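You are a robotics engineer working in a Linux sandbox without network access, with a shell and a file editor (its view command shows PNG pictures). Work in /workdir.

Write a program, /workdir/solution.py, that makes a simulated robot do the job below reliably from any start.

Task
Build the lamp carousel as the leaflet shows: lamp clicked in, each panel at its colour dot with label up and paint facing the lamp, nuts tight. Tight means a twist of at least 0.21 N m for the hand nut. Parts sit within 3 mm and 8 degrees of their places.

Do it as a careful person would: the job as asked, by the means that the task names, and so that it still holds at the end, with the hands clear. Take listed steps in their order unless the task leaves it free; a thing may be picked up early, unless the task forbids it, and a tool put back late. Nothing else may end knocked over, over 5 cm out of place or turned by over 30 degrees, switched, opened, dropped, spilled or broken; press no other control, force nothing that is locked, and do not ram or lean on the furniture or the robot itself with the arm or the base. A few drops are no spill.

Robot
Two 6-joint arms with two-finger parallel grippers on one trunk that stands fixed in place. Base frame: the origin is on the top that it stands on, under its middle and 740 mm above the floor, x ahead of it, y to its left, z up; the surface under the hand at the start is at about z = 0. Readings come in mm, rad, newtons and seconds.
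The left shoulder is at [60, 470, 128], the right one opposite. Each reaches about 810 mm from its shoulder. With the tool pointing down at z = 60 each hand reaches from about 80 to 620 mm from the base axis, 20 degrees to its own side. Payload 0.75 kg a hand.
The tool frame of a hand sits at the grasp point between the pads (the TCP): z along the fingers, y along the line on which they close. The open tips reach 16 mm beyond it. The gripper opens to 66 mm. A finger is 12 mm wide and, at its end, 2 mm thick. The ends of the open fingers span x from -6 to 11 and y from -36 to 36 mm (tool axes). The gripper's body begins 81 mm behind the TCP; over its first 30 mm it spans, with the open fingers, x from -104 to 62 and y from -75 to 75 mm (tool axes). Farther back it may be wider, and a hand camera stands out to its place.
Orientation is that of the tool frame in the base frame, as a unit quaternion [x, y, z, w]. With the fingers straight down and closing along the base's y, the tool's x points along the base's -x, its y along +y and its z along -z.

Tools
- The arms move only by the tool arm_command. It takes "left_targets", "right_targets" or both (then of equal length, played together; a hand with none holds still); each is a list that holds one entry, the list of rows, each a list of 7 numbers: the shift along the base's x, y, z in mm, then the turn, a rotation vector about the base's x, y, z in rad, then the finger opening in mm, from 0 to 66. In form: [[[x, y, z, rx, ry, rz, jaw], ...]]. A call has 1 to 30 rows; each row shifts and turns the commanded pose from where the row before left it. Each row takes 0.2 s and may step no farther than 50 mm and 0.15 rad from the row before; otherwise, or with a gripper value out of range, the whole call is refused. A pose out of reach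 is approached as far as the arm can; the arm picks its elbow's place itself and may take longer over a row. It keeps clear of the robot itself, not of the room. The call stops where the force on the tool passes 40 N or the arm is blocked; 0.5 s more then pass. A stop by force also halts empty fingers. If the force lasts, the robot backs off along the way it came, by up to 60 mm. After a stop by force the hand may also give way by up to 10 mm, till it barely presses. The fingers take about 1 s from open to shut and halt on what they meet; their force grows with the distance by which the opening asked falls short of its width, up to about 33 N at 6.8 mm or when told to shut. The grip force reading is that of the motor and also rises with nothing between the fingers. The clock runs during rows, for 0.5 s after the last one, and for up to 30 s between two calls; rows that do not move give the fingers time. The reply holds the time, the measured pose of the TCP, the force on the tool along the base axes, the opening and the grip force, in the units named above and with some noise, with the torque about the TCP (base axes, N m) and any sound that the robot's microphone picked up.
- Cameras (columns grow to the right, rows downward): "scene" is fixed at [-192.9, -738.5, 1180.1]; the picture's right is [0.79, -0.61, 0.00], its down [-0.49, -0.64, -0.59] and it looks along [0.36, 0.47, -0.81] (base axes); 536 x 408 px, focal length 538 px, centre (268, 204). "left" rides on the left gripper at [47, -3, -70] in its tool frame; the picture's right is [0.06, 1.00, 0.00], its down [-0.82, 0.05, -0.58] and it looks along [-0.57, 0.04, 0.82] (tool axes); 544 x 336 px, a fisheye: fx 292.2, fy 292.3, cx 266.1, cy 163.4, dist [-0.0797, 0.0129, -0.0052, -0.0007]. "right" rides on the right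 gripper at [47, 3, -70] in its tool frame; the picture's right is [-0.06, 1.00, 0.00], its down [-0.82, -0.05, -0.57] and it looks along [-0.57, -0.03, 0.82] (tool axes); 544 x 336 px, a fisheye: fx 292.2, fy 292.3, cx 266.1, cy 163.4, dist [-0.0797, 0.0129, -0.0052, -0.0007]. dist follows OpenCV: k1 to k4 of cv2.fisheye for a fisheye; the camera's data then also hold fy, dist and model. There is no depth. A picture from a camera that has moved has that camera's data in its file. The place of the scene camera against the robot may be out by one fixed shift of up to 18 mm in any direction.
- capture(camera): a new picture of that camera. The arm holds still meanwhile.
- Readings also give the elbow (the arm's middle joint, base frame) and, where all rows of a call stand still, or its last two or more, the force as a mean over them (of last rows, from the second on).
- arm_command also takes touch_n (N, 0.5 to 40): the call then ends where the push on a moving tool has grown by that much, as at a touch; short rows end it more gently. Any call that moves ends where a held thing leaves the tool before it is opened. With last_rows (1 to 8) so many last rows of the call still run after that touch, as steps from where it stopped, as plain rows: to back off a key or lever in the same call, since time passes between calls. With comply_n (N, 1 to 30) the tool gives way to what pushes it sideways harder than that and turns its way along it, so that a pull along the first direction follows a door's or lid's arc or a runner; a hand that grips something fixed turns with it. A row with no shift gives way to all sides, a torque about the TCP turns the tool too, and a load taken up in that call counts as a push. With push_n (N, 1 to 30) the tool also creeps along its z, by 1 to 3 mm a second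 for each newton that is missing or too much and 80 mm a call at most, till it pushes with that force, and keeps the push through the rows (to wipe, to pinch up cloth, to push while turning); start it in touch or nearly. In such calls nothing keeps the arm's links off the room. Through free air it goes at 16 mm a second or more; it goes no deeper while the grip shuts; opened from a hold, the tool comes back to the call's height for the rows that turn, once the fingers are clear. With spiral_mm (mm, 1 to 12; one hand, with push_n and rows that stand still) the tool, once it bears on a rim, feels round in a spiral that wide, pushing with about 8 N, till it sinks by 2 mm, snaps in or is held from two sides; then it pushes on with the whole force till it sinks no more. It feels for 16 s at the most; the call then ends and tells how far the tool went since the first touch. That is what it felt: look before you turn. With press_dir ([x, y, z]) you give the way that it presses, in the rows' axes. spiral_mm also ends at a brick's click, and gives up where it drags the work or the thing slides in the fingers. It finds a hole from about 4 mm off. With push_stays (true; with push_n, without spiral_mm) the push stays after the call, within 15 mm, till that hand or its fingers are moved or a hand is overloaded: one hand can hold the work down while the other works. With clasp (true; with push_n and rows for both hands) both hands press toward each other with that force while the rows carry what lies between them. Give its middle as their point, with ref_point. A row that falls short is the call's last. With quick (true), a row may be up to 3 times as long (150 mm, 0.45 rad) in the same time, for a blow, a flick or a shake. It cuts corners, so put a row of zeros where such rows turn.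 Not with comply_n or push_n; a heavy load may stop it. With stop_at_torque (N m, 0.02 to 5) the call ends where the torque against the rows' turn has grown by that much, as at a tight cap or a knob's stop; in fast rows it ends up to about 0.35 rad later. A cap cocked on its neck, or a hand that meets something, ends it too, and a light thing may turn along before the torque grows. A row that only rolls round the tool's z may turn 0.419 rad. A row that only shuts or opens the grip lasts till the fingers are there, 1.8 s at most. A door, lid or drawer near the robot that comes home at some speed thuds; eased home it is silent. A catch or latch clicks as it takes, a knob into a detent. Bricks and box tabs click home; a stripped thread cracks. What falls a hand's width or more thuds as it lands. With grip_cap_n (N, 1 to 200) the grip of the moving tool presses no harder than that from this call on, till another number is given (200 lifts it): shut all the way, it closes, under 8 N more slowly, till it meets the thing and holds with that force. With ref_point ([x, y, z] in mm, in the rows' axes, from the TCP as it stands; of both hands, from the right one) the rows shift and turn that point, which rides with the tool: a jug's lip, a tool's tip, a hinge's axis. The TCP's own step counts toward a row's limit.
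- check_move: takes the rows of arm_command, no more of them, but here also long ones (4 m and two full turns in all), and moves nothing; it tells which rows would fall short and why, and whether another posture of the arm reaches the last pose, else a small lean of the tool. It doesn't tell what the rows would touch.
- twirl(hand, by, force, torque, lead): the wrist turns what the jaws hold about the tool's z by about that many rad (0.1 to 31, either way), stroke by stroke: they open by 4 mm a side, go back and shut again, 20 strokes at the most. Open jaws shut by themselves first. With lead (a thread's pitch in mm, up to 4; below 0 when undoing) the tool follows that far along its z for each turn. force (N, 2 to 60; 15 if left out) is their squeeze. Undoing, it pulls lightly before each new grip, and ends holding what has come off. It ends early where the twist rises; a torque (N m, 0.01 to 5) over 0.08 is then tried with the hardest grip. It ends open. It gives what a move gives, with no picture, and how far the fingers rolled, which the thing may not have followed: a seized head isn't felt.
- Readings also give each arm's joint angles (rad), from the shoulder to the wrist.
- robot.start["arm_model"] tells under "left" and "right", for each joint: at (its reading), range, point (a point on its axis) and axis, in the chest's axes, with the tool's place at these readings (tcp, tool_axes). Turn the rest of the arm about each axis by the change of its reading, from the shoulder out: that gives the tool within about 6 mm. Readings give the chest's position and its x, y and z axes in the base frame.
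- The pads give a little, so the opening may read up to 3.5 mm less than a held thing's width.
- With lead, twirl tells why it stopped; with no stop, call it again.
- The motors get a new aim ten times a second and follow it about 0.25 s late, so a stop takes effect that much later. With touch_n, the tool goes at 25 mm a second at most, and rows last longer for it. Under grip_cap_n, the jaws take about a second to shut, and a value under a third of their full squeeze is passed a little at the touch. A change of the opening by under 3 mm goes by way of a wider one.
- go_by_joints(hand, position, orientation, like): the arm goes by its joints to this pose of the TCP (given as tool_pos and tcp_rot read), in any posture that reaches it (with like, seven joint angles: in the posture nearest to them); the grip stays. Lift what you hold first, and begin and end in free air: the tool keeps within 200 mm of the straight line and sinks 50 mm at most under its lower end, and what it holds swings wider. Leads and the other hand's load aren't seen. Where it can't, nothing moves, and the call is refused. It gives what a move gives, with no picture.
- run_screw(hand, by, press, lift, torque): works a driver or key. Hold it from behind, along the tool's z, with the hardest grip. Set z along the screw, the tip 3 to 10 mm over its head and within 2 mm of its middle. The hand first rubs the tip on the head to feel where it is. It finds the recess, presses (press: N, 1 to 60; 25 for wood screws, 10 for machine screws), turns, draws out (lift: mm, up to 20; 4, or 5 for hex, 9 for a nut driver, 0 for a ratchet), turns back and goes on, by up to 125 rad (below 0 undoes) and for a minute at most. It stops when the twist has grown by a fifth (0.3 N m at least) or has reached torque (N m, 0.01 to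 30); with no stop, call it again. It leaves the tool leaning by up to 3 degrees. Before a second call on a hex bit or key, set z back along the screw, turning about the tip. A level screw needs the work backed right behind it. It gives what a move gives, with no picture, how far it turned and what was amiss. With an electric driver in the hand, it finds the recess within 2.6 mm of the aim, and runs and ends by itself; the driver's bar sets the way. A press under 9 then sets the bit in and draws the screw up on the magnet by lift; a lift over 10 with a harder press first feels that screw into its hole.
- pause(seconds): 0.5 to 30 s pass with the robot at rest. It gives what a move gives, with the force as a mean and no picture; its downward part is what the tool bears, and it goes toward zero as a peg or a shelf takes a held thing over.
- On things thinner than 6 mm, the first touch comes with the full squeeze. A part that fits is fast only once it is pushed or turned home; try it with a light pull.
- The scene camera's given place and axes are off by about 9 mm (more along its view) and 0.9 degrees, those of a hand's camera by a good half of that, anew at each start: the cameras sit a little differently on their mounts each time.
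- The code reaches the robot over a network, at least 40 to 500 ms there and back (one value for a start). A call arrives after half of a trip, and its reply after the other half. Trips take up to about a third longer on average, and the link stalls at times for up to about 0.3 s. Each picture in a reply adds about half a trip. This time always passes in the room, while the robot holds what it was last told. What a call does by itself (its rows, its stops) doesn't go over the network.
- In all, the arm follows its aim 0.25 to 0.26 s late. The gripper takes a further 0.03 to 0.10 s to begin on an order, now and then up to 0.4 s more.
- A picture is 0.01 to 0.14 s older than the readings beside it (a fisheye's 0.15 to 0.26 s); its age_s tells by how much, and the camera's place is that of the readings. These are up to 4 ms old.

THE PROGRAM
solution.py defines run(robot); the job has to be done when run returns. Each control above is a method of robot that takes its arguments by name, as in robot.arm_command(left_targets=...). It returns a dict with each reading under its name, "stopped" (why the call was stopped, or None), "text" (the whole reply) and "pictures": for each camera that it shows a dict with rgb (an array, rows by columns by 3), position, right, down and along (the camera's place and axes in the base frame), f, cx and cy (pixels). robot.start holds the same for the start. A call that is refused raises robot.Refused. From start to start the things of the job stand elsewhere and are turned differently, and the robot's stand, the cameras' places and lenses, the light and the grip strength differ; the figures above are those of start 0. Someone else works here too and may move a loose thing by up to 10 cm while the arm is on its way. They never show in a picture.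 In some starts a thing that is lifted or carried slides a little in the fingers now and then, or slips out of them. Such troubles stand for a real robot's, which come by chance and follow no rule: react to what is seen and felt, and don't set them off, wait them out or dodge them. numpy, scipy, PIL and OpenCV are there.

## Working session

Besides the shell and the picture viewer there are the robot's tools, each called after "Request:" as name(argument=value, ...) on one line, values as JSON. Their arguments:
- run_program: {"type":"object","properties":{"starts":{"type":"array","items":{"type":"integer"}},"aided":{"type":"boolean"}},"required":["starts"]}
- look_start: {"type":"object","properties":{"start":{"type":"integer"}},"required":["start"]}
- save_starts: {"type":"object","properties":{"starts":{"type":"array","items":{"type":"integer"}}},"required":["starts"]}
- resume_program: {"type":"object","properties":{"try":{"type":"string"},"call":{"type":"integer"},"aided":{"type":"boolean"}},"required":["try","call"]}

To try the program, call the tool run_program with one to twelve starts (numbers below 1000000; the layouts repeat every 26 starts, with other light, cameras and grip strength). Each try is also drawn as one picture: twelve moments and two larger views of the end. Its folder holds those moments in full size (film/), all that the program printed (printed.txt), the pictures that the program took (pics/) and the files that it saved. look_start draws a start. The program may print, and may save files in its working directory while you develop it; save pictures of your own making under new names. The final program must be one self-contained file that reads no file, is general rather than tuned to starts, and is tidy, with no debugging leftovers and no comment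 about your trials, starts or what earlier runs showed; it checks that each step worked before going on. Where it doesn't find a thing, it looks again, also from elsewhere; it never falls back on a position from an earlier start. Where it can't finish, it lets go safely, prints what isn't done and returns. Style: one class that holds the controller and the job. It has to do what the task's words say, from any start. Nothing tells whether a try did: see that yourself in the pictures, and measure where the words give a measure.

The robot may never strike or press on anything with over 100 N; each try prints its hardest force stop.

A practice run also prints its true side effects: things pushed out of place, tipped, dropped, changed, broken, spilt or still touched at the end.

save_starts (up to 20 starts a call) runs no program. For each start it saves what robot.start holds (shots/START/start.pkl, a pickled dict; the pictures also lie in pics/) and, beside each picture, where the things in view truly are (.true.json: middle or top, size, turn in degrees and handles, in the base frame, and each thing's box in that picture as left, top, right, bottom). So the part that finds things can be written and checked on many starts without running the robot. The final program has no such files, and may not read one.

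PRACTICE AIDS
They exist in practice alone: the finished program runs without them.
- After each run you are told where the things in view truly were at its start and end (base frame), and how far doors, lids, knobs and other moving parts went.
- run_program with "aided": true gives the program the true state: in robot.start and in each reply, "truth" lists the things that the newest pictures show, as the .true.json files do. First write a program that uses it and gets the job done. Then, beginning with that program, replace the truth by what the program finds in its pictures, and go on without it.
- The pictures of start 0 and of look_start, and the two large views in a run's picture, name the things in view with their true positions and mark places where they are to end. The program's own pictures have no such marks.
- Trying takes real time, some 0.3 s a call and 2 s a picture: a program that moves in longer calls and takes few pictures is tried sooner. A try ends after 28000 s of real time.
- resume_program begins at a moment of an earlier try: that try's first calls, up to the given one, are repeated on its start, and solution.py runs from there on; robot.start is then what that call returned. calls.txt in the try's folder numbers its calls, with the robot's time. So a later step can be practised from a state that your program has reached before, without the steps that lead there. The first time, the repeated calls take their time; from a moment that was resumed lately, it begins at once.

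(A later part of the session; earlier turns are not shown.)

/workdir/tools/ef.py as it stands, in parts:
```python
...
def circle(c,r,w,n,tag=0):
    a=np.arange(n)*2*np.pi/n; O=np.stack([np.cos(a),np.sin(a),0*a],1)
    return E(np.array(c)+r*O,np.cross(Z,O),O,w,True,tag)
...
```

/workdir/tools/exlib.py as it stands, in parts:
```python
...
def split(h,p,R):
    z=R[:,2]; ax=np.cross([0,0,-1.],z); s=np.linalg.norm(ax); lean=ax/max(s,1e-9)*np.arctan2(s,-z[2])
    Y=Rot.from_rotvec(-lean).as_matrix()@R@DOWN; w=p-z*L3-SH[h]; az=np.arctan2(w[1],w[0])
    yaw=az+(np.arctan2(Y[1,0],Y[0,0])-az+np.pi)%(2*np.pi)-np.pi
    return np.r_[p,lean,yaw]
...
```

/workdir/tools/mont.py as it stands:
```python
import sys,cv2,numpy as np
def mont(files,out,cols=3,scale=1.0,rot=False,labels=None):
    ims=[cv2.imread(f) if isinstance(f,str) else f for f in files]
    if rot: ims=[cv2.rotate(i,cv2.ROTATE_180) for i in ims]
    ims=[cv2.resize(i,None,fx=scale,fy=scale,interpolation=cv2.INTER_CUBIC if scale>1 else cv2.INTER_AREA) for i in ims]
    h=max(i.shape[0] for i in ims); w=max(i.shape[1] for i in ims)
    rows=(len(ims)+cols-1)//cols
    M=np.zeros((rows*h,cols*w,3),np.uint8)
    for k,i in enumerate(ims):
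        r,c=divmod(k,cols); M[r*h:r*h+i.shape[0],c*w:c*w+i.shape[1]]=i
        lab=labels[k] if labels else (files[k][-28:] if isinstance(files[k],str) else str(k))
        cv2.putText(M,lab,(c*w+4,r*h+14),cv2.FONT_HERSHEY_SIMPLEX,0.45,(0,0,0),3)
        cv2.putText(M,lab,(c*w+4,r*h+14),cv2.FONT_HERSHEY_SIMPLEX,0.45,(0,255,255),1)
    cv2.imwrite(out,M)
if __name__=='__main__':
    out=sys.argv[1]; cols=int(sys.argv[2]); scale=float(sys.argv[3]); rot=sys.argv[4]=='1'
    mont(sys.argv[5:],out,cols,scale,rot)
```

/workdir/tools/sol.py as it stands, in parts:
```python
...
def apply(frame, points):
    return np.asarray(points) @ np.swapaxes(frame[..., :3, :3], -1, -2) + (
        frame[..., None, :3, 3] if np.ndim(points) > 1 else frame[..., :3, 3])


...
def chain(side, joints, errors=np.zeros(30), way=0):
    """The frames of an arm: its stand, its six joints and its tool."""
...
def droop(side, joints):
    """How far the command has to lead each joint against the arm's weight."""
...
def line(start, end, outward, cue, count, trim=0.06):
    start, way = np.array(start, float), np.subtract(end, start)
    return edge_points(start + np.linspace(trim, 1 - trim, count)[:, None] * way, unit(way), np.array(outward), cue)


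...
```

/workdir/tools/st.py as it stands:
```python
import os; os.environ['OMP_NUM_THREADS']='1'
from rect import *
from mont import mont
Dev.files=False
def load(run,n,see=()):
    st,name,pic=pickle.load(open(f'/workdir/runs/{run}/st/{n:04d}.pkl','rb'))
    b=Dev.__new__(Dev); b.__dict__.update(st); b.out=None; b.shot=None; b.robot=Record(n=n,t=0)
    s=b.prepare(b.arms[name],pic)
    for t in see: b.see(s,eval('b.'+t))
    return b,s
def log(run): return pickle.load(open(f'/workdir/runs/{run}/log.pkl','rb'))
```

Request:
run_program(starts=[10,18,1,2,19,23,5,11], aided=true)

```text
start 10: the program ran to its end; ended at 367 s after 220 calls; force stops 0; side effects: xen green is still touched; picture: runs/017_start10/film.png
truly, at the start (base frame, mm): carousel base middle [285.0, 0.0, 77.0], turned -90.0 degrees; red exposure panel middle [210.0, 282.0, 68.0], turned -68.0 degrees; yellow exposure panel middle [116.0, 311.0, 68.0], turned -68.0 degrees; blue exposure panel middle [162.0, 196.0, 68.0], turned -68.0 degrees; orange exposure panel middle [233.0, 225.0, 68.0], turned -68.0 degrees; green exposure panel middle [143.0, 255.0, 68.0], turned -68.0 degrees; purple exposure panel middle [186.0, 339.0, 68.0], turned -68.0 degrees; narrow filter tube middle [458.0, -107.0, 57.0], turned -32.0 degrees; wide filter tube middle [278.0, -231.0, 57.0], turned 157.0 degrees; filter lid middle [297.0, -370.0, 9.0], turned -53.0 degrees; spacer tube middle [423.0, -257.0, 67.0], turned -111.0 degrees; spacer tube middle [404.0, -306.0, 67.0], turned -111.0 degrees; spacer tube middle [386.0, -354.0, 67.0], turned -111.0 degrees; top ring middle [435.0, 285.0, 17.0], turned -89.0 degrees; xenon lamp middle [441.0, -208.0, 69.0], turned -111.0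 degrees; hand nut middle [257.0, -155.0, 8.0], turned -57.0 degrees
truly, at the end (base frame, mm): carousel base middle [285.0, 0.0, 77.0], turned -90.0 degrees; red exposure panel middle [319.0, -64.0, 92.0], turned -151.0 degrees; blue exposure panel middle [323.0, 66.0, 76.0], turned -30.0 degrees; orange exposure panel middle [232.0, 226.0, 68.0], turned -68.0 degrees; green exposure panel middle [142.0, 257.0, 94.0], turned -67.0 degrees; purple exposure panel middle [185.0, 341.0, 68.0], turned -68.0 degrees; wide filter tube middle [278.0, -231.0, 57.0], turned 157.0 degrees; filter lid middle [297.0, -370.0, 9.0], turned -53.0 degrees; spacer tube middle [423.0, -257.0, 67.0], turned -111.0 degrees; spacer tube middle [404.0, -306.0, 67.0], turned -111.0 degrees; spacer tube middle [386.0, -354.0, 67.0], turned -111.0 degrees; top ring middle [435.0, 285.0, 17.0], turned -89.0 degrees; xenon lamp middle [441.0, -208.0, 69.0], turned -111.0 degrees; hand nut middle [257.0, -155.0, 8.0], turned -57.0 degrees; hand nut middle [59.0, -189.0, 8.0], turned 146.0 degrees; hand nut middle [51.0, -286.0, 8.0], turned -123.0 degrees
k)
  File "solution.py", line 891, in travel
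    raise RuntimeError(f"the {arm.name} arm has no free way")
RuntimeError: the left arm has no free way

start 18: the program ran to its end; ended at 362 s after 220 calls; force stops 0; side effects: xen purple is still touched; picture: runs/017_start18/film.png
truly, at the start (base frame, mm): carousel base middle [281.0, -7.0, 77.0], turned -87.0 degrees; red exposure panel middle [275.0, 272.0, 68.0], turned -101.0 degrees; yellow exposure panel middle [212.0, 348.0, 68.0], turned -101.0 degrees; blue exposure panel middle [189.0, 226.0, 68.0], turned -101.0 degrees; orange exposure panel middle [263.0, 211.0, 68.0], turned -101.0 degrees; green exposure panel middle [204.0, 286.0, 68.0], turned -101.0 degrees; purple exposure panel middle [287.0, 333.0, 68.0], turned -101.0 degrees; narrow filter tube middle [259.0, -168.0, 57.0], turned -73.0 degrees; wide filter tube middle [140.0, -353.0, 57.0], turned -88.0 degrees; filter lid middle [442.0, -331.0, 9.0], turned -163.0 degrees; spacer tube middle [348.0, -234.0, 67.0], turned -84.0 degrees; spacer tube middle [353.0, -286.0, 67.0], turned -84.0 degrees; spacer tube middle [358.0, -338.0, 67.0], turned -84.0 degrees; top ring middle [477.0, 280.0, 17.0], turned -89.0 degrees; xenon lamp middle [343.0, -183.0, 69.0], turned -84.0 degrees; hand nut middle [94.0, -187.0, 8.0], turned 69.0 degrees
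truly, at the end (base frame, mm): carousel base middle [281.0, -7.0, 77.0], turned -87.0 degrees; red exposure panel middle [411.0, -34.0, 12.0], turned 133.0 degrees; yellow exposure panel middle [361.0, -2.0, 76.0], turned -87.0 degrees; blue exposure panel middle [315.0, 62.0, 76.0], turned -27.0 degrees; orange exposure panel middle [261.0, 212.0, 68.0], turned -102.0 degrees; green exposure panel middle [204.0, 287.0, 68.0], turned -102.0 degrees; purple exposure panel middle [286.0, 334.0, 93.0], turned -101.0 degrees; narrow filter tube middle [259.0, -168.0, 57.0], turned -73.0 degrees; wide filter tube middle [140.0, -353.0, 57.0], turned -88.0 degrees; filter lid middle [442.0, -331.0, 9.0], turned -163.0 degrees; spacer tube middle [348.0, -234.0, 67.0], turned -84.0 degrees; spacer tube middle [353.0, -286.0, 67.0], turned -84.0 degrees; spacer tube middle [358.0, -338.0, 67.0], turned -84.0 degrees; top ring middle [477.0, 280.0, 17.0], turned -89.0 degrees; xenon lamp middle [343.0, -183.0, 69.0], turned -84.0 degrees; hand nut middle [94.0, -187.0, 8.0], turned 69.0 degrees
k)
  File "solution.py", line 891, in travel
    raise RuntimeError(f"the {arm.name} arm has no free way")
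RuntimeError: the left arm has no free way

start 1: the program ran to its end; ended at 179 s after 103 calls; force stops 0; side effects: none; picture: runs/017_start1/film.png
truly, at the start (base frame, mm): carousel base middle [290.0, -11.0, 77.0], turned -91.0 degrees; red exposure panel middle [229.0, 256.0, 68.0], turned -129.0 degrees; yellow exposure panel middle [208.0, 352.0, 68.0], turned -129.0 degrees; blue exposure panel middle [131.0, 255.0, 68.0], turned -129.0 degrees; orange exposure panel middle [190.0, 207.0, 68.0], turned -129.0 degrees; green exposure panel middle [173.0, 301.0, 68.0], turned -129.0 degrees; purple exposure panel middle [268.0, 304.0, 68.0], turned -129.0 degrees; narrow filter tube middle [263.0, -201.0, 57.0], turned -64.0 degrees; wide filter tube middle [251.0, -349.0, 57.0], turned -101.0 degrees; filter lid middle [487.0, -387.0, 9.0], turned -151.0 degrees; spacer tube middle [351.0, -251.0, 67.0], turned -88.0 degrees; spacer tube middle [353.0, -303.0, 67.0], turned -88.0 degrees; spacer tube middle [355.0, -355.0, 67.0], turned -88.0 degrees; top ring middle [465.0, 264.0, 17.0], turned -90.0 degrees; xenon lamp middle [350.0, -199.0, 69.0], turned -88.0 degrees; hand nut middle [80.0, -122.0, 8.0], turned -7.0 degrees
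truly, at the end (base frame, mm): carousel base middle [290.0, -11.0, 77.0], turned -91.0 degrees; red exposure panel middle [277.0, -52.0, 33.0], turned -53.0 degrees; yellow exposure panel middle [208.0, 352.0, 68.0], turned -129.0 degrees; blue exposure panel middle [130.0, 255.0, 68.0], turned -129.0 degrees; orange exposure panel middle [190.0, 208.0, 68.0], turned -129.0 degrees; green exposure panel middle [172.0, 301.0, 68.0], turned -129.0 degrees; purple exposure panel middle [267.0, 305.0, 68.0], turned -129.0 degrees; narrow filter tube middle [263.0, -201.0, 57.0], turned -64.0 degrees; wide filter tube middle [251.0, -349.0, 57.0], turned -101.0 degrees; filter lid middle [487.0, -387.0, 9.0], turned -151.0 degrees; spacer tube middle [351.0, -251.0, 67.0], turned -88.0 degrees; spacer tube middle [353.0, -303.0, 67.0], turned -88.0 degrees; spacer tube middle [355.0, -355.0, 67.0], turned -88.0 degrees; top ring middle [465.0, 264.0, 17.0], turned -90.0 degrees; xenon lamp middle [350.0, -199.0, 69.0], turned -88.0 degrees; hand nut middle [80.0, -122.0, 8.0], turned -7.0 degrees
ach'}")
RuntimeError: the right arm stopped: stopped in row 13 (right hand): the held thing left the tool; the commanded pose is now the measured one

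start 2: the program ran to its end; ended at 442 s after 235 calls; force stops 0; side effects: none; picture: runs/017_start2/film.png
truly, at the start (base frame, mm): carousel base middle [249.0, -23.0, 77.0], turned -90.0 degrees; red exposure panel middle [201.0, 270.0, 68.0], turned -88.0 degrees; yellow exposure panel middle [123.0, 330.0, 68.0], turned -88.0 degrees; blue exposure panel middle [127.0, 206.0, 68.0], turned -88.0 degrees; orange exposure panel middle [203.0, 208.0, 68.0], turned -88.0 degrees; green exposure panel middle [129.0, 268.0, 68.0], turned -88.0 degrees; purple exposure panel middle [199.0, 332.0, 68.0], turned -88.0 degrees; narrow filter tube middle [336.0, -173.0, 57.0], turned 106.0 degrees; wide filter tube middle [407.0, -88.0, 57.0], turned -145.0 degrees; filter lid middle [279.0, -283.0, 9.0], turned 179.0 degrees; spacer tube middle [425.0, -251.0, 67.0], turned -80.0 degrees; spacer tube middle [434.0, -303.0, 67.0], turned -80.0 degrees; spacer tube middle [443.0, -354.0, 67.0], turned -80.0 degrees; top ring middle [416.0, 347.0, 17.0], turned -102.0 degrees; xenon lamp middle [416.0, -200.0, 69.0], turned -80.0 degrees; hand nut middle [163.0, -186.0, 8.0], turned -154.0 degrees
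truly, at the end (base frame, mm): carousel base middle [249.0, -23.0, 77.0], turned -90.0 degrees; red exposure panel middle [201.0, 270.0, 68.0], turned -88.0 degrees; yellow exposure panel middle [123.0, 330.0, 68.0], turned -88.0 degrees; blue exposure panel middle [127.0, 206.0, 68.0], turned -88.0 degrees; orange exposure panel middle [203.0, 208.0, 68.0], turned -88.0 degrees; green exposure panel middle [129.0, 268.0, 68.0], turned -88.0 degrees; purple exposure panel middle [199.0, 332.0, 68.0], turned -88.0 degrees; narrow filter tube middle [336.0, -173.0, 57.0], turned 106.0 degrees; wide filter tube middle [407.0, -88.0, 57.0], turned -145.0 degrees; filter lid middle [279.0, -283.0, 9.0], turned 179.0 degrees; spacer tube middle [316.0, 68.0, 27.0], turned 137.0 degrees; spacer tube middle [168.0, 22.0, 77.0], turned -37.0 degrees; spacer tube middle [250.0, -116.0, 77.0], turned -33.0 degrees; top ring middle [249.0, -23.0, 135.0], turned 150.0 degrees; xenon lamp middle [414.0, -202.0, 69.0], turned -82.0 degrees; hand nut middle [163.0, -186.0, 8.0], turned -154.0 degrees
~~^^
  File "solution.py", line 1070, in look
    raise RuntimeError(f"the {thing.name} isn't where it was")
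RuntimeError: the nut isn't where it was

start 19: the program ran to its end; ended at 378 s after 206 calls; force stops 0; side effects: none; picture: runs/017_start19/film.png
truly, at the start (base frame, mm): carousel base middle [268.0, -12.0, 77.0], turned -94.0 degrees; red exposure panel middle [218.0, 250.0, 68.0], turned -90.0 degrees; yellow exposure panel middle [142.0, 312.0, 68.0], turned -90.0 degrees; blue exposure panel middle [141.0, 188.0, 68.0], turned -90.0 degrees; orange exposure panel middle [217.0, 188.0, 68.0], turned -90.0 degrees; green exposure panel middle [146.0, 250.0, 68.0], turned -90.0 degrees; purple exposure panel middle [218.0, 312.0, 68.0], turned -90.0 degrees; narrow filter tube middle [484.0, -446.0, 57.0], turned 37.0 degrees; wide filter tube middle [95.0, -324.0, 57.0], turned 179.0 degrees; filter lid middle [331.0, -194.0, 9.0], turned -64.0 degrees; spacer tube middle [428.0, -240.0, 67.0], turned -91.0 degrees; spacer tube middle [427.0, -292.0, 67.0], turned -91.0 degrees; spacer tube middle [426.0, -344.0, 67.0], turned -91.0 degrees; top ring middle [438.0, 272.0, 17.0], turned -87.0 degrees; xenon lamp middle [429.0, -188.0, 69.0], turned -91.0 degrees; hand nut middle [260.0, -181.0, 8.0], turned -149.0 degrees
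truly, at the end (base frame, mm): carousel base middle [268.0, -12.0, 77.0], turned -94.0 degrees; red exposure panel middle [218.0, 250.0, 68.0], turned -90.0 degrees; yellow exposure panel middle [142.0, 312.0, 68.0], turned -90.0 degrees; blue exposure panel middle [141.0, 188.0, 68.0], turned -90.0 degrees; orange exposure panel middle [217.0, 188.0, 68.0], turned -90.0 degrees; green exposure panel middle [146.0, 250.0, 68.0], turned -90.0 degrees; purple exposure panel middle [218.0, 312.0, 68.0], turned -90.0 degrees; narrow filter tube middle [484.0, -446.0, 57.0], turned 37.0 degrees; wide filter tube middle [95.0, -324.0, 57.0], turned 179.0 degrees; filter lid middle [331.0, -194.0, 9.0], turned -64.0 degrees; spacer tube middle [191.0, 41.0, 77.0], turned -47.0 degrees; spacer tube middle [262.0, -104.0, 77.0], turned -54.0 degrees; top ring middle [268.0, -12.0, 141.0], turned -94.0 degrees; xenon lamp middle [429.0, -188.0, 69.0], turned -91.0 degrees; hand nut middle [260.0, -181.0, 8.0], turned -149.0 degrees; hand nut middle [89.0, -93.0, 8.0], turned 91.0 degrees
~~^^
  File "solution.py", line 1070, in look
    raise RuntimeError(f"the {thing.name} isn't where it was")
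RuntimeError: the nut isn't where it was

start 23: the program ran to its end; ended at 66 s after 34 calls; force stops 0; side effects: xen spacer0 is still touched; picture: runs/017_start23/film.png
truly, at the start (base frame, mm): carousel base middle [249.0, -20.0, 77.0], turned -86.0 degrees; red exposure panel middle [236.0, 273.0, 68.0], turned -95.0 degrees; yellow exposure panel middle [166.0, 341.0, 68.0], turned -95.0 degrees; blue exposure panel middle [155.0, 218.0, 68.0], turned -95.0 degrees; orange exposure panel middle [231.0, 211.0, 68.0], turned -95.0 degrees; green exposure panel middle [165.0, 279.0, 68.0], turned -95.0 degrees; purple exposure panel middle [242.0, 334.0, 68.0], turned -95.0 degrees; narrow filter tube middle [444.0, -347.0, 57.0], turned 150.0 degrees; wide filter tube middle [453.0, -97.0, 57.0], turned 65.0 degrees; filter lid middle [86.0, -190.0, 9.0], turned -109.0 degrees; spacer tube middle [368.0, -236.0, 67.0], turned -86.0 degrees; spacer tube middle [372.0, -288.0, 67.0], turned -86.0 degrees; spacer tube middle [376.0, -340.0, 67.0], turned -86.0 degrees; top ring middle [447.0, 316.0, 17.0], turned -91.0 degrees; xenon lamp middle [364.0, -184.0, 69.0], turned -86.0 degrees; hand nut middle [226.0, -177.0, 8.0], turned -64.0 degrees
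truly, at the end (base frame, mm): carousel base middle [249.0, -20.0, 77.0], turned -86.0 degrees; red exposure panel middle [236.0, 273.0, 68.0], turned -95.0 degrees; yellow exposure panel middle [166.0, 341.0, 68.0], turned -95.0 degrees; blue exposure panel middle [155.0, 218.0, 68.0], turned -95.0 degrees; orange exposure panel middle [231.0, 211.0, 68.0], turned -95.0 degrees; green exposure panel middle [165.0, 279.0, 68.0], turned -95.0 degrees; purple exposure panel middle [242.0, 334.0, 68.0], turned -95.0 degrees; narrow filter tube middle [444.0, -347.0, 57.0], turned 150.0 degrees; wide filter tube middle [453.0, -97.0, 57.0], turned 65.0 degrees; filter lid middle [86.0, -190.0, 9.0], turned -109.0 degrees; spacer tube middle [367.0, -237.0, 106.0], turned -88.0 degrees; spacer tube middle [372.0, -289.0, 67.0], turned -86.0 degrees; spacer tube middle [375.0, -341.0, 67.0], turned -86.0 degrees; top ring middle [447.0, 316.0, 17.0], turned -91.0 degrees; xenon lamp middle [364.0, -185.0, 69.0], turned -86.0 degrees; hand nut middle [226.0, -177.0, 8.0], turned -64.0 degrees
)
  File "solution.py", line 891, in travel
    raise RuntimeError(f"the {arm.name} arm has no free way")
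RuntimeError: the right arm has no free way

start 5: the program ran to its end; ended at 301 s after 175 calls; force stops 0; side effects: xen ring is still touched; picture: runs/017_start5/film.png
truly, at the start (base frame, mm): carousel base middle [267.0, -5.0, 77.0], turned -90.0 degrees; red exposure panel middle [216.0, 214.0, 68.0], turned -111.0 degrees; yellow exposure panel middle [167.0, 299.0, 68.0], turned -111.0 degrees; blue exposure panel middle [123.0, 184.0, 68.0], turned -111.0 degrees; orange exposure panel middle [194.0, 156.0, 68.0], turned -111.0 degrees; green exposure panel middle [149.0, 240.0, 68.0], turned -111.0 degrees; purple exposure panel middle [238.0, 272.0, 68.0], turned -111.0 degrees; narrow filter tube middle [281.0, -237.0, 57.0], turned -72.0 degrees; wide filter tube middle [38.0, -105.0, 57.0], turned 124.0 degrees; filter lid middle [441.0, -241.0, 9.0], turned 1.0 degrees; spacer tube middle [361.0, -256.0, 67.0], turned -90.0 degrees; spacer tube middle [361.0, -308.0, 67.0], turned -90.0 degrees; spacer tube middle [362.0, -360.0, 67.0], turned -90.0 degrees; top ring middle [436.0, 313.0, 17.0], turned -85.0 degrees; xenon lamp middle [360.0, -204.0, 69.0], turned -90.0 degrees; hand nut middle [120.0, -131.0, 8.0], turned 179.0 degrees
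truly, at the end (base frame, mm): carousel base middle [267.0, -5.0, 77.0], turned -90.0 degrees; red exposure panel middle [216.0, 214.0, 68.0], turned -111.0 degrees; yellow exposure panel middle [167.0, 299.0, 68.0], turned -111.0 degrees; blue exposure panel middle [123.0, 184.0, 68.0], turned -111.0 degrees; orange exposure panel middle [194.0, 156.0, 68.0], turned -111.0 degrees; green exposure panel middle [149.0, 240.0, 68.0], turned -111.0 degrees; purple exposure panel middle [238.0, 272.0, 68.0], turned -111.0 degrees; narrow filter tube middle [281.0, -237.0, 57.0], turned -72.0 degrees; wide filter tube middle [38.0, -105.0, 57.0], turned 124.0 degrees; filter lid middle [441.0, -241.0, 9.0], turned 1.0 degrees; spacer tube middle [347.0, 42.0, 77.0], turned -51.0 degrees; spacer tube middle [186.0, 43.0, 77.0], turned -36.0 degrees; spacer tube middle [266.0, -98.0, 77.0], turned -53.0 degrees; top ring middle [437.0, 307.0, 20.0], turned -84.0 degrees; xenon lamp middle [360.0, -205.0, 69.0], turned -90.0 degrees; hand nut middle [120.0, -131.0, 8.0], turned 179.0 degrees
k)
  File "solution.py", line 891, in travel
    raise RuntimeError(f"the {arm.name} arm has no free way")
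RuntimeError: the left arm has no free way

start 11: the program ran to its end; ended at 321 s after 186 calls; force stops 0; side effects: none; picture: runs/017_start11/film.png
truly, at the start (base frame, mm): carousel base middle [215.0, 34.0, 77.0], turned -90.0 degrees; red exposure panel middle [226.0, 272.0, 68.0], turned -96.0 degrees; yellow exposure panel middle [157.0, 342.0, 68.0], turned -96.0 degrees; blue exposure panel middle [144.0, 218.0, 68.0], turned -96.0 degrees; orange exposure panel middle [220.0, 210.0, 68.0], turned -96.0 degrees; green exposure panel middle [154.0, 280.0, 68.0], turned -96.0 degrees; purple exposure panel middle [232.0, 334.0, 68.0], turned -96.0 degrees; narrow filter tube middle [410.0, -396.0, 57.0], turned 149.0 degrees; wide filter tube middle [65.0, -229.0, 57.0], turned -25.0 degrees; filter lid middle [301.0, -424.0, 9.0], turned 19.0 degrees; spacer tube middle [285.0, -190.0, 67.0], turned -75.0 degrees; spacer tube middle [299.0, -240.0, 67.0], turned -75.0 degrees; spacer tube middle [312.0, -290.0, 67.0], turned -75.0 degrees; top ring middle [418.0, 351.0, 17.0], turned -91.0 degrees; xenon lamp middle [272.0, -140.0, 69.0], turned -75.0 degrees; hand nut middle [167.0, -172.0, 8.0], turned 178.0 degrees
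truly, at the end (base frame, mm): carousel base middle [215.0, 34.0, 77.0], turned -90.0 degrees; red exposure panel middle [226.0, 272.0, 68.0], turned -96.0 degrees; yellow exposure panel middle [157.0, 342.0, 68.0], turned -96.0 degrees; blue exposure panel middle [144.0, 218.0, 68.0], turned -96.0 degrees; green exposure panel middle [154.0, 280.0, 68.0], turned -96.0 degrees; purple exposure panel middle [232.0, 334.0, 68.0], turned -96.0 degrees; narrow filter tube middle [410.0, -396.0, 57.0], turned 149.0 degrees; wide filter tube middle [65.0, -229.0, 57.0], turned -25.0 degrees; filter lid middle [301.0, -424.0, 9.0], turned 19.0 degrees; spacer tube middle [296.0, 81.0, 77.0], turned -51.0 degrees; spacer tube middle [134.0, 81.0, 77.0], turned -39.0 degrees; spacer tube middle [215.0, -58.0, 77.0], turned -35.0 degrees; top ring middle [215.0, 34.0, 141.0], turned -90.0 degrees; xenon lamp middle [271.0, -141.0, 69.0], turned -76.0 degrees; hand nut middle [167.0, -172.0, 8.0], turned 178.0 degrees; hand nut middle [72.0, -128.0, 8.0], turned 28.0 degrees
~~^^
  File "solution.py", line 1070, in look
    raise RuntimeError(f"the {thing.name} isn't where it was")
RuntimeError: the nut isn't where it was
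```

```bash
cd /workdir; for s in 10 18 1 2 19 23 5 11; do echo "--- $s"; grep -E "===|EVENT|NOT DOWN|seated|left \[" runs/017_start$s/dev.txt | sed 's/cpu[0-9]*//; s/merit \(0\...\)[0-9]*/m\1/; s/lean \([0-9]*\)\.[0-9e-]*/l\1/; s/  */ /g' | cut -c1-130; done
```

```text
--- 10
[21 51s ] === red panel left m0.53 l16 relay
[59 115s ] NOT DOWN
[59 115s ] seated [ 0.64 -0.21 18.24 -0.15 -0.11 -0.05]
[62 118s ] left [-0. 0. -0. 0. 0. 0.]
[62 118s ] === red panel right m0.89 l16 final
[99 183s ] NOT DOWN
[99 183s ] seated [-0.33 0.06 13.79 0.06 0.24 -0.09]
[102 186s ] left [-0.02 -2.84 0.07 0.16 -0.08 -0.06]
[102 186s ] === yellow panel left m0.91 l16 final
[149 262s ] NOT DOWN
[149 262s ] seated [ 0.76 0.32 13.84 0.66 -0.48 0.47]
[152 264s ] left [-0.57 1.48 -0.73 0.64 0.47 -0.4 ]
[152 264s ] === blue panel left m0.99 l0 final
[199 336s ] seated [-0.77 -0.99 1.51 0.18 0.36 0.26]
[202 338s ] left [ 0.34 0.17 0.18 0.48 -0.1 0.24]
[202 338s ] === green panel left m0.42 l20 final
--- 18
[21 50s ] === red panel left m0.51 l16 relay
[70 128s ] NOT DOWN
[70 128s ] seated [ 0.96 -0.46 20.1 -0.09 0.11 -0.42]
[73 131s ] left [ 0. 0. -0. 0. 0. 0.]
[73 131s ] === red panel right m0.93 l8 final
[111 187s ] seated [-0.78 0.66 1.71 1. 0.75 0.29]
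[114 189s ] left [-0. 0. 0. -0. -0. -0.]
[114 189s ] === yellow panel left m0.85 l16 final
[153 257s ] seated [ 2.35 1.42 0.52 0.55 -0.6 0.7 ]
[156 260s ] left [-0. 0. 0. 0. 0. 0.]
[156 260s ] === blue panel left m0.97 l0 final
[204 335s ] NOT DOWN
[204 335s ] seated [-0.34 -1.33 2.21 -0.93 -0.08 -0.38]
[207 338s ] left [-0. 0. -0. -0. -0. -0.]
[207 338s ] === purple panel left m0.67 l24 final
--- 1
[21 51s ] === red panel left m0.49 l16 relay
[85 147s ] NOT DOWN
[85 147s ] seated [ 0.39 -0.12 14.44 -0.36 -0.15 -0.19]
[88 150s ] left [ 0.91 0.63 -0.67 -0.01 1.18 -0.54]
[88 150s ] === red panel right m0.89 l16 final
[103 179s ] EVENT (103, None, 'stopped in row 13 (right hand): the held thing left the tool; the commanded pose is now the measure
--- 2
[21 54s ] === spacer right m0.53 l32 final
[65 129s ] NOT DOWN
[65 129s ] seated [ 1.91 1.44 136.02 -0.1 -0.46 0.36]
[68 132s ] left [-0. 0. -0. 0. 0. 0.]
[68 132s ] === spacer right m0.69 l16 final
[110 216s ] NOT DOWN
[110 216s ] seated [-1.94 -1.7 2.24 -0.05 0.11 -0.25]
[113 219s ] left [-0.4 -0.48 -0.81 0.65 0.1 -0.01]
[113 219s ] === spacer right m0.75 l0 final
[178 330s ] NOT DOWN
[178 330s ] seated [-4.03 -0.13 2.93 -0.35 0.71 -2.16]
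[181 334s ] left [-0.46 -0.74 1.47 0.65 -0.46 -0.01]
[181 334s ] === ring left m0.86 l0 final
[226 422s ] NOT DOWN
[226 422s ] seated [ 0.09 -0.52 21.41 -0.01 0.1 -0.29]
[229 425s ] left [-0. 0. -0. 0. -0. -0.]
[229 425s ] === nut right m0.40 l0 final
--- 19
[21 52s ] === spacer right m0.53 l32 final
[81 148s ] NOT DOWN
[81 148s ] seated [-0.47 0.11 2.05 -0.01 -0.13 -0.98]
[84 152s ] left [-0.99 0.23 -1.7 0.46 -0.82 0.02]
[84 152s ] === spacer right m0.63 l24 final
[115 206s ] seated [ 0.64 -0.09 1.58 0.58 -0.39 -0.73]
[118 210s ] left [ 0.29 -1.02 -0.27 1. -0.19 -0.01]
[118 210s ] === spacer right m0.73 l8 final
[158 285s ] seated [ 1.12 1.4 1.2 0.61 -0.98 -0.05]
[161 288s ] left [-0.56 -0.16 0.58 0.21 -0.84 0.01]
[161 288s ] === ring left m0.87 l0 final
[194 355s ] seated [-0.28 -0.45 1.63 0.93 0.08 0.41]
[197 358s ] left [-0.54 -0.12 -0.27 -0.16 0.09 0.47]
[197 358s ] === nut right m0.37 l0 final
--- 23
[21 49s ] === spacer right m0.53 l32 final
--- 5
[20 49s ] === spacer right m0.45 l32 final
[58 110s ] seated [ 1.09 -0.22 0.6 0.12 -1. 2.2 ]
[61 113s ] left [-1.42 0.43 0.79 -0.32 1.15 0.01]
[61 113s ] === spacer right m0.63 l24 final
[110 193s ] seated [ 1.36 0.34 1.74 0.57 -0.72 1.1 ]
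[113 196s ] left [ 0.06 -0.63 -1.43 0.35 -0.2 -0.01]
[113 196s ] === spacer right m0.73 l8 final
[155 270s ] seated [-3.09 -1.34 1.59 -0.98 0.92 1.34]
[158 274s ] left [-1.25 -0.32 0.1 -0.1 0.03 0.01]
[158 274s ] === ring left m0.87 l0 final
--- 11
[21 51s ] === spacer right m0.41 l32 final
[64 117s ] seated [ 1.34 -0. -0.4 -0.03 -0.88 1.46]
[67 120s ] left [-0.56 -0.35 -1.71 -0.23 -0.85 0.01]
[67 120s ] === spacer right m0.54 l24 final
[102 180s ] seated [ 1.01 0.76 0.32 0.49 -0.69 0.47]
[105 183s ] left [ 0.51 -0.58 -1.15 0.28 0.16 -0.01]
[105 183s ] === spacer right m0.75 l0 final
[136 239s ] seated [ 0.18 -0.44 0.93 -0.34 -0.28 1.22]
[139 242s ] left [ 0.24 -1.36 -0.68 -0.27 0.13 -0. ]
[139 242s ] === ring left m0.86 l0 final
[177 302s ] seated [0.59 0.25 0.32 0.31 0.32 0.35]
[180 306s ] left [-0.23 0.81 0.15 -0.06 0.08 -0.32]
[180 306s ] === nut right m0.39 l0 final
```

```bash
cd /workdir && sed 's/ cpu[0-9]*//; s/  */ /g' runs/017_start10/dev.txt | awk -F'[][ ]' '$2>=21 && $2<=62' | cut -c1-150
```

```text
[21 51s] travel r [ 250. -370. 290.] q [ 0.47 -0.47 1.81 0.04 1.77 -0. ] miss [ 1.4 -0.1 -1. ] [ 0.1 -0.3 0.2] 
[21 51s] === red panel left merit 0.5391589966424362 lean 16.000000207866513 relay
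[22 53s] travel r [ 250. -370. 290.] q [ 0.47 -0.45 1.81 0.04 1.77 -0.01] miss [-1.7 -0.2 2.3] [ 0.1 0.5 -0.2] 
[23 55s] jaw l 23.0 -> 22.3 0.1
[24 58s] travel l [209. 285. 169.] q [-0.84 -0.57 2.32 -0.08 1.12 0.35] miss [ 0.4 -1.5 0.5] [0.2 0.3 0.1] 
[25 58s] l sees panel rack n36 sh0.97 sur0.9 [ 2.4 -0.6 1.2] [-0.1 -0.1 -0.1] sg [3.8 3.8 1.8] [0.3 0.3 1.1]
[25 58s] l sees red panel n52 sh0.79 sur3.5 [-0.9 -0.1 0.3] [ 0.2 -2. -0.4] sg [0.7 1. 0.7] [0.6 1.7 0.9]
[26 60s] travel l [204. 282. 169.] q [-0.89 -0.58 2.32 -0.03 1.11 0.3 ] miss [-0. 1.2 0.6] [ 0. -0. -0.2] 
[27 61s] slide l [-1.2 -0.2 0.6] miss [-0.9 0.5 -0.9]
[28 63s] slide l [ 0.9 -0.5 0.9] miss [ 1.7 -2.5 3.7]
[29 64s] slide l [-1.7 2.5 -3.7] miss [-0.2 0.8 1.4]
[30 65s] slide l [ 0.2 -0.8 -1.4] miss [-0.4 0.1 -0.2]
[31 65s] l sees panel rack n34 sh0.99 sur0.2 [-0.3 -0.3 0.1] [-0. -0. 0.] sg [0.9 0.9 0.9] [0.2 0.2 0.3]
[31 65s] l sees red panel n54 sh0.75 sur4.9 [0.4 0.3 0.2] [-0.1 -0.3 0.1] sg [0.3 0.9 0.8] [0.4 0.2 0.2]
[32 67s] slide l [ 2.9 -5.4 -21.5] miss [-1. 0.4 0.5]
[33 69s] slide l [ 3. -4.1 -14.9] miss [-0.8 -0.4 1. ]
[34 70s] slide l [ 1.8 -1.3 -7.7] miss [-0.2 -0.1 0.6]
[35 71s] jaw l 0.0 -> 2.0 31.1
[36 73s] slide l [ 0. 0. 26.] miss [ 1.9 -0.2 -0.8]
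[37 74s] slide l [-1.9 0.2 0.8] miss [ 0.5 0.6 -1.5]
[38 74s] l sees red panel n45 sh0.70 sur2.5 [-0. -1.4 0.2] [-0.8 -0.2 -0.1] sg [1.3 1.9 1.2] [0.8 0.6 0.6]
[39 81s] travel l [362. -11. 160.] q [-0.96 0.61 0.91 -0.13 1.38 0.58] miss [ 2.5 1.1 -3.4] [-0.2 -0.1 -0. ] 
[40 81s] l sees base n203 sh0.84 sur2.6 [-0.8 -1.5 0.2] [-0.1 -0.1 0.1] sg [1.3 1.3 1.1] [0.2 0.2 0.2]
[40 81s] l sees red panel n47 sh0.82 sur3.1 [0.1 0.3 0.1] [ 0.1 -0.1 0.2] sg [0.2 1.3 0.5] [0.6 0.1 0.2]
[41 88s] travel r [ 244. -114. 130.] q [ 1.35 -0.08 2.22 -0.99 0.63 1.59] miss [-3.1 1.5 -0.1] [-0.6 -0.1 0.5] 
[42 88s] l sees base n207 sh0.81 sur0.8 [-0.1 0.1 -0. ] [ 0. -0.1 -0. ] sg [0.3 0.3 0.3] [0.1 0.1 0.1]
[42 88s] l sees red panel n47 sh0.83 sur1.0 [ 0.1 -0.1 -0. ] [-0.1 -0.1 0.1] sg [0.2 1.1 0.4] [0.5 0.1 0.1]
[43 88s] r sees base n223 sh0.78 sur5.2 [-1.2 -3. -1.1] [-0.6 0.1 -0.2] sg [3.1 2.4 1.9] [0.3 0.4 0.4]
[43 88s] r sees red panel n84 sh0.57 sur3.6 [0.1 1.4 0.1] [0.8 0. 0. ] sg [0.3 1.1 0.5] [0.4 0.2 0.2]
[43 88s] r sees red panel n84 sh0.94 sur48.0 [ 4. 2.9 -1.8] [ 1.1 -0.2 -3.5] sg [0.3 1.1 0.5] [0.4 0.2 0.2]
[44 90s] slide l [-3.7 -4.9 -7.1] miss [-4.4 -0.9 -3.6]
[45 92s] slide l [4.4 0.9 3.6] miss [ 1.5 -1.9 0.5]
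[46 93s] slide l [-1.5 1.9 -0.5] miss [ 0.2 0.2 -0.3]
[47 93s] l sees base n197 sh0.83 sur1.0 [ 0.1 -0.5 -0.4] [ 0. -0. 0.1] sg [0.8 1.1 0.6] [0.2 0.2 0.1]
[47 93s] l sees red panel n46 sh0.86 sur0.8 [-0. 0.1 0. ] [-0. -0. 0.1] sg [0.2 0.4 0.3] [0.2 0.1 0.1]
[48 93s] r sees base n216 sh0.79 sur1.3 [-0.1 0.1 -0. ] [-0.1 -0. -0.1] sg [0.3 0.3 0.3] [0.1 0.1 0.1]
[48 93s] r sees red panel n84 sh0.56 sur0.4 [-0. 0.2 0.1] [ 0.1 -0. -0. ] sg [0.3 0.5 0.4] [0.2 0.1 0.2]
[48 93s] r sees red panel n84 sh0.93 sur49.6 [ 3.4 1.3 -1.9] [ 0.1 -0. -3.6] sg [0.3 0.5 0.4] [0.2 0.1 0.2]
[49 96s] travel l [362. -11. 155.] q [-0.97 0.62 0.92 -0.13 1.35 0.59] miss [-0.7 1.4 2.4] [-0.1 0.1 0. ] 
[50 97s] slide l [-1.5 1.1 2.1] miss [-0.2 0.8 -3.6]
[51 98s] slide l [ 0.2 -0.8 3.6] miss [ 0.1 0.3 -0.6]
[52 100s] slide l [-0.1 -0.3 0.6] miss [ 0. 0.2 -0.2]
[53 100s] l sees base n193 sh0.82 sur1.1 [ 0.3 -0.5 0.3] [-0.1 -0.1 0. ] sg [0.8 0.8 1. ] [0.2 0.2 0.1]
[53 100s] l sees red panel n46 sh0.88 sur0.2 [-0.1 0. 0. ] [-0.1 0. 0. ] sg [0.2 0.4 0.3] [0.2 0.1 0.1]
[54 100s] r sees base n212 sh0.79 sur0.8 [-0.1 0. 0.1] [-0.1 -0. -0. ] sg [0.3 0.3 0.2] [0.1 0.1 0.1]
[54 100s] r sees red panel n84 sh0.53 sur0.4 [ 0.1 -0. 0.1] [ 0.1 -0. -0. ] sg [0.3 0.5 0.4] [0.2 0.1 0.1]
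[54 100s] r sees red panel n84 sh0.81 sur35.7 [ 2.6 0.4 -1.3] [ 0.3 0.1 -3.1] sg [0.3 0.5 0.4] [0.2 0.1 0.1]
[55 102s] slide l [-0. -0.3 -2.7] miss [-0.7 0.8 -0.4]
[55 102s] lower 17.5 0 [-0.68 0.82 17.08 0.37 0.25 -0.04] [3.5, -6.7, 1.0]
[56 104s] slide l [ 0.7 -0.8 -5.1] miss [-0.2 0.3 4.8]
[56 104s] lower 12 0 [-0.18 0.28 16.83 -0.1 -0.06 0.21] [3.3, -3.2, 3.6]
[57 105s] slide l [ 0.2 -0.3 -2.5] miss [0.2 0.2 2.2]
[57 105s] lower 12 1 [ 0.19 0.19 16.51 -0.18 -0.16 0.21] [2.7, -2.6, 3.5]
[58 110s] lower 12 2 [ 1.09 -0.51 18.23 -0.32 -0.3 -0. ] [-2.4, 3.4, -0.6]
[59 115s] lower 12 3 [ 0.64 -0.21 18.24 -0.15 -0.11 -0.05] [-1.8, 1.0, -0.5]
[59 115s] NOT DOWN
[59 115s] seated [ 0.64 -0.21 18.24 -0.15 -0.11 -0.05]
[60 116s] jaw l 13.0 -> 12.9 0.0
[61 118s] slide l [ 0.3 12.8 43.2] miss [-0. 0.1 -1.5]
[62 118s] r sees base n205 sh0.80 sur0.6 [-0.1 -0.1 0.1] [-0.1 -0. -0. ] sg [0.3 0.3 0.3] [0.1 0.1 0.1]
[62 118s] r sees red panel n72 sh0.89 sur40.4 [ 0.8 0.9 -1. ] [-0.6 0.8 -3.4] sg [0.6 0.6 1. ] [0.6 1.1 0.6]
[62 118s] left [-0. 0. -0. 0. 0. 0.]
[62 118s] TRUE red panel [([363.0, 0.0, 76.0], -89.0, 0)] est [361.4 -1.9 16. ]
[62 118s] CHECKPOINT red62
[62 118s] === red panel right merit 0.8988030204824217 lean 16.000000207866513 final
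```

```bash
cd /workdir && python3 tools/mont.py tmp/m.png 2 0.9 0 runs/017_start10/ov/00{53,54,62,25}.jpg
```

```text
(no output)
```

View /workdir/tmp/m.png

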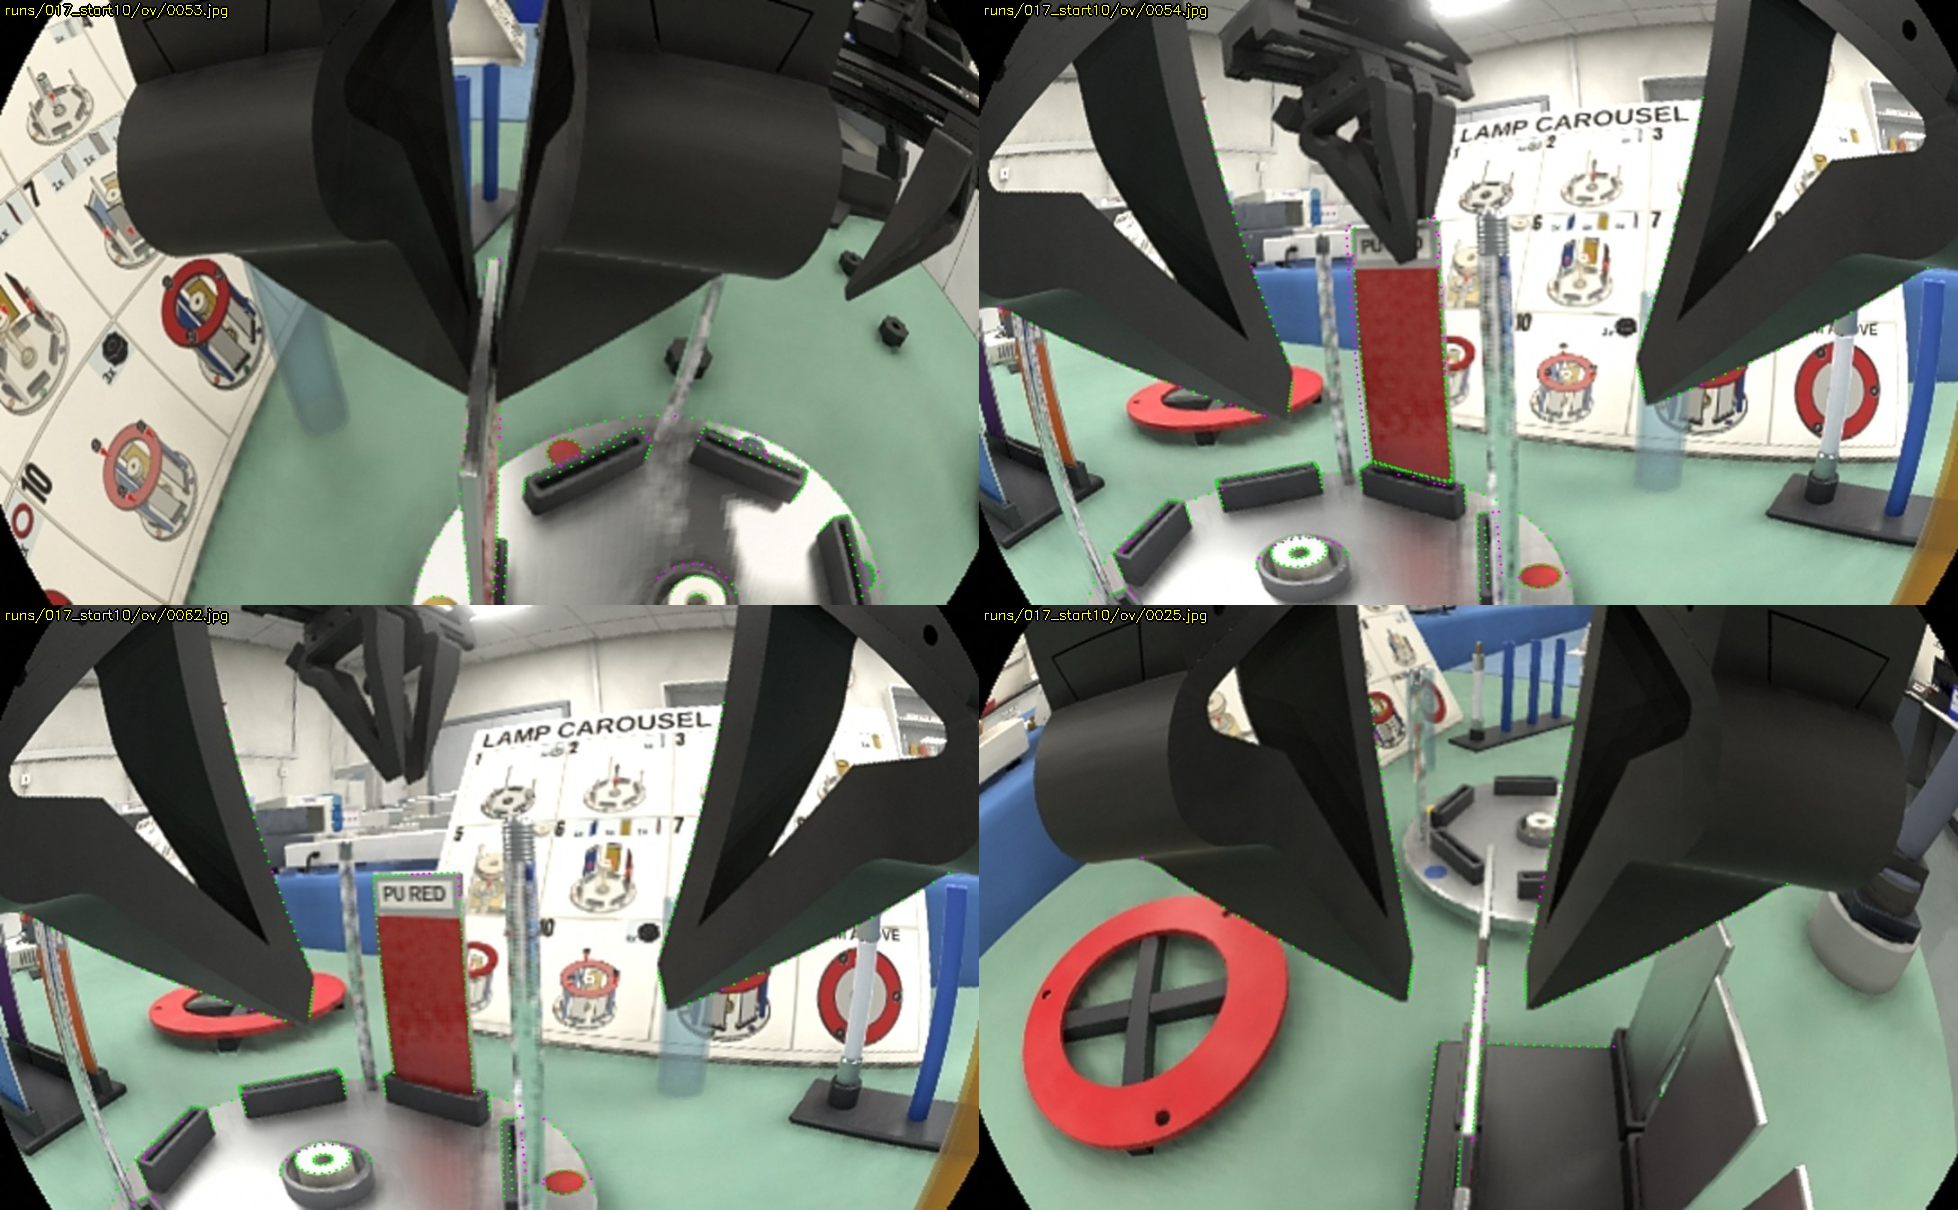

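```bash
cd /workdir && cat > tmp/fr.py <<'E'
import sys; sys.path.insert(0,'tools')
from st import *
import glob
from scipy.optimize import least_squares
import matplotlib; matplotlib.use('Agg'); import matplotlib.pyplot as plt
R=[]
for f in sorted(glob.glob('runs/017_*/fr.pkl')):
    for r in pickle.load(open(f,'rb')): R.append((f.split('/')[1],)+r)
print(len(R), sum(r[7] for r in R))
fig,ax=plt.subplots(6,3,figsize=(18,18))
runs=sorted({(r[0],r[2]) for r in R})
for k in range(6):
    for (run,n,side,j0,aims,j1,free,ins,held,lag) in R:
        if not(free and ins): continue
        d=aims[:,k]; mv=j1[k]-j0[k]
        # last long monotone stretch
        s=np.sign(d[-1]-d[np.flatnonzero(abs(d-d[-1])>0.002)[-1]]) if (abs(d-d[-1])>0.002).any() else 0
        back=(d[-1]-d)*s; i=np.flatnonzero(back<np.maximum.accumulate(back[::-1])[::-1]-0.002); span=back[(i[-1] if len(i) else 0):].max()
        if s==0 or (span<0.04 and (abs(mv)<0.004 or len(aims)>8 or np.sign(mv)!=s)): continue
        fr=chain(side,j1); w=apply(fr[6],60*Z); lev=(w-fr[min(k,2)+1][:3,3])@fr[1][:3,0] if k<3 else (-fr[6][2,2] if k!=4 else np.cross(fr[6][:3,2],Z)@fr[5][:3,1])
        if k==3: lev=np.cross(fr[6][:3,2],Z)@fr[4][:3,2]
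        c='rb'[int(s>0)]; m='.' if span>=0.04 else 'x'
        ax[k,0].plot(lev,(d[-1]-j1[k])*1e3,c+m,ms=3)
        ax[k,1].plot(runs.index((run,side))+np.random.rand()*.6,(d[-1]-j1[k]-droop(side,j1)[k])*1e3,c+m,ms=3)
        ax[k,2].plot(j1[k],(d[-1]-j1[k]-droop(side,j1)[k])*1e3,c+m,ms=3)
for a in ax.ravel(): a.grid()
plt.tight_layout(); plt.savefig('tmp/m.png',dpi=90)
E
python3 tmp/fr.py
```

```text
Traceback (most recent call last):
  File "/workdir/tmp/fr.py", line 5, in <module>
    import matplotlib; matplotlib.use('Agg'); import matplotlib.pyplot as plt
    ^^^^^^^^^^^^^^^^^
ModuleNotFoundError: No module named 'matplotlib'
```

```bash
cd /workdir && cat > tools/plot.py <<'E'
import cv2, numpy as np
COL={'r':(0,0,220),'b':(220,60,0),'g':(0,160,0),'k':(0,0,0),'m':(200,0,200),'c':(180,180,0)}
class Ax:
    def __init__(s,title=''): s.d=[]; s.title=title
    def plot(s,x,y,f='k.',**k): s.d.append((np.atleast_1d(x).astype(float),np.atleast_1d(y).astype(float),f))
    def draw(s,w,h,q=0.5):
        im=np.full((h,w,3),255,np.uint8)
        if not s.d: return im
        X=np.concatenate([d[0] for d in s.d]); Y=np.concatenate([d[1] for d in s.d])
        lim=[np.percentile(v,[q,100-q]) for v in (X,Y)]; lim=[l+np.array([-1,1])*(0.05*np.ptp(l)+1e-9) for l in lim]
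        fx=lambda x:((x-lim[0][0])/np.ptp(lim[0])*w); fy=lambda y:(h-(y-lim[1][0])/np.ptp(lim[1])*h)
        for k,l in enumerate(lim):
            st=10**np.floor(np.log10(np.ptp(l)/3)); st*=5 if np.ptp(l)/st>20 else 2 if np.ptp(l)/st>8 else 1
            for t in np.arange(np.ceil(l[0]/st),l[1]/st)*st:
                p=int((fx,fy)[k](t)); cv2.line(im,*(((p,0),(p,h)) if k==0 else ((0,p),(w,p))),(215,215,215) if abs(t)>1e-9 else (150,150,150),1)
                cv2.putText(im,f'{t:g}',(p+2,h-4) if k==0 else (2,p-2),0,0.38,(0,0,0),1)
        for x,y,f in s.d:
            P=np.clip(np.c_[fx(x),fy(y)],-9999,9999).astype(np.int32)
            if '-' in f: cv2.polylines(im,[P],False,COL[f[0]],1,cv2.LINE_AA)
            else:
                for p in P: cv2.circle(im,tuple(map(int,p)),2,COL[f[0]],-1 if '.' in f else 1)
        cv2.putText(im,s.title,(40,12),0,0.45,(0,100,0),1); cv2.rectangle(im,(0,0),(w-1,h-1),(0,0,0),1); return im
def grid(r,c): return np.array([[Ax() for _ in range(c)] for _ in range(r)])
def save(ax,f='/workdir/tmp/m.png',w=480,h=230): cv2.imwrite(f,np.vstack([np.hstack([a.draw(w,h) for a in row]) for row in ax]))
E
sed -i "s/^import matplotlib.*/import plot/; s/fig,ax=plt.*/ax=plot.grid(6,3)/; /for a in ax.ravel/d; s/plt.tight_layout.*/plot.save(ax)/" tmp/fr.py; python3 tmp/fr.py
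```

```text
999 999
```

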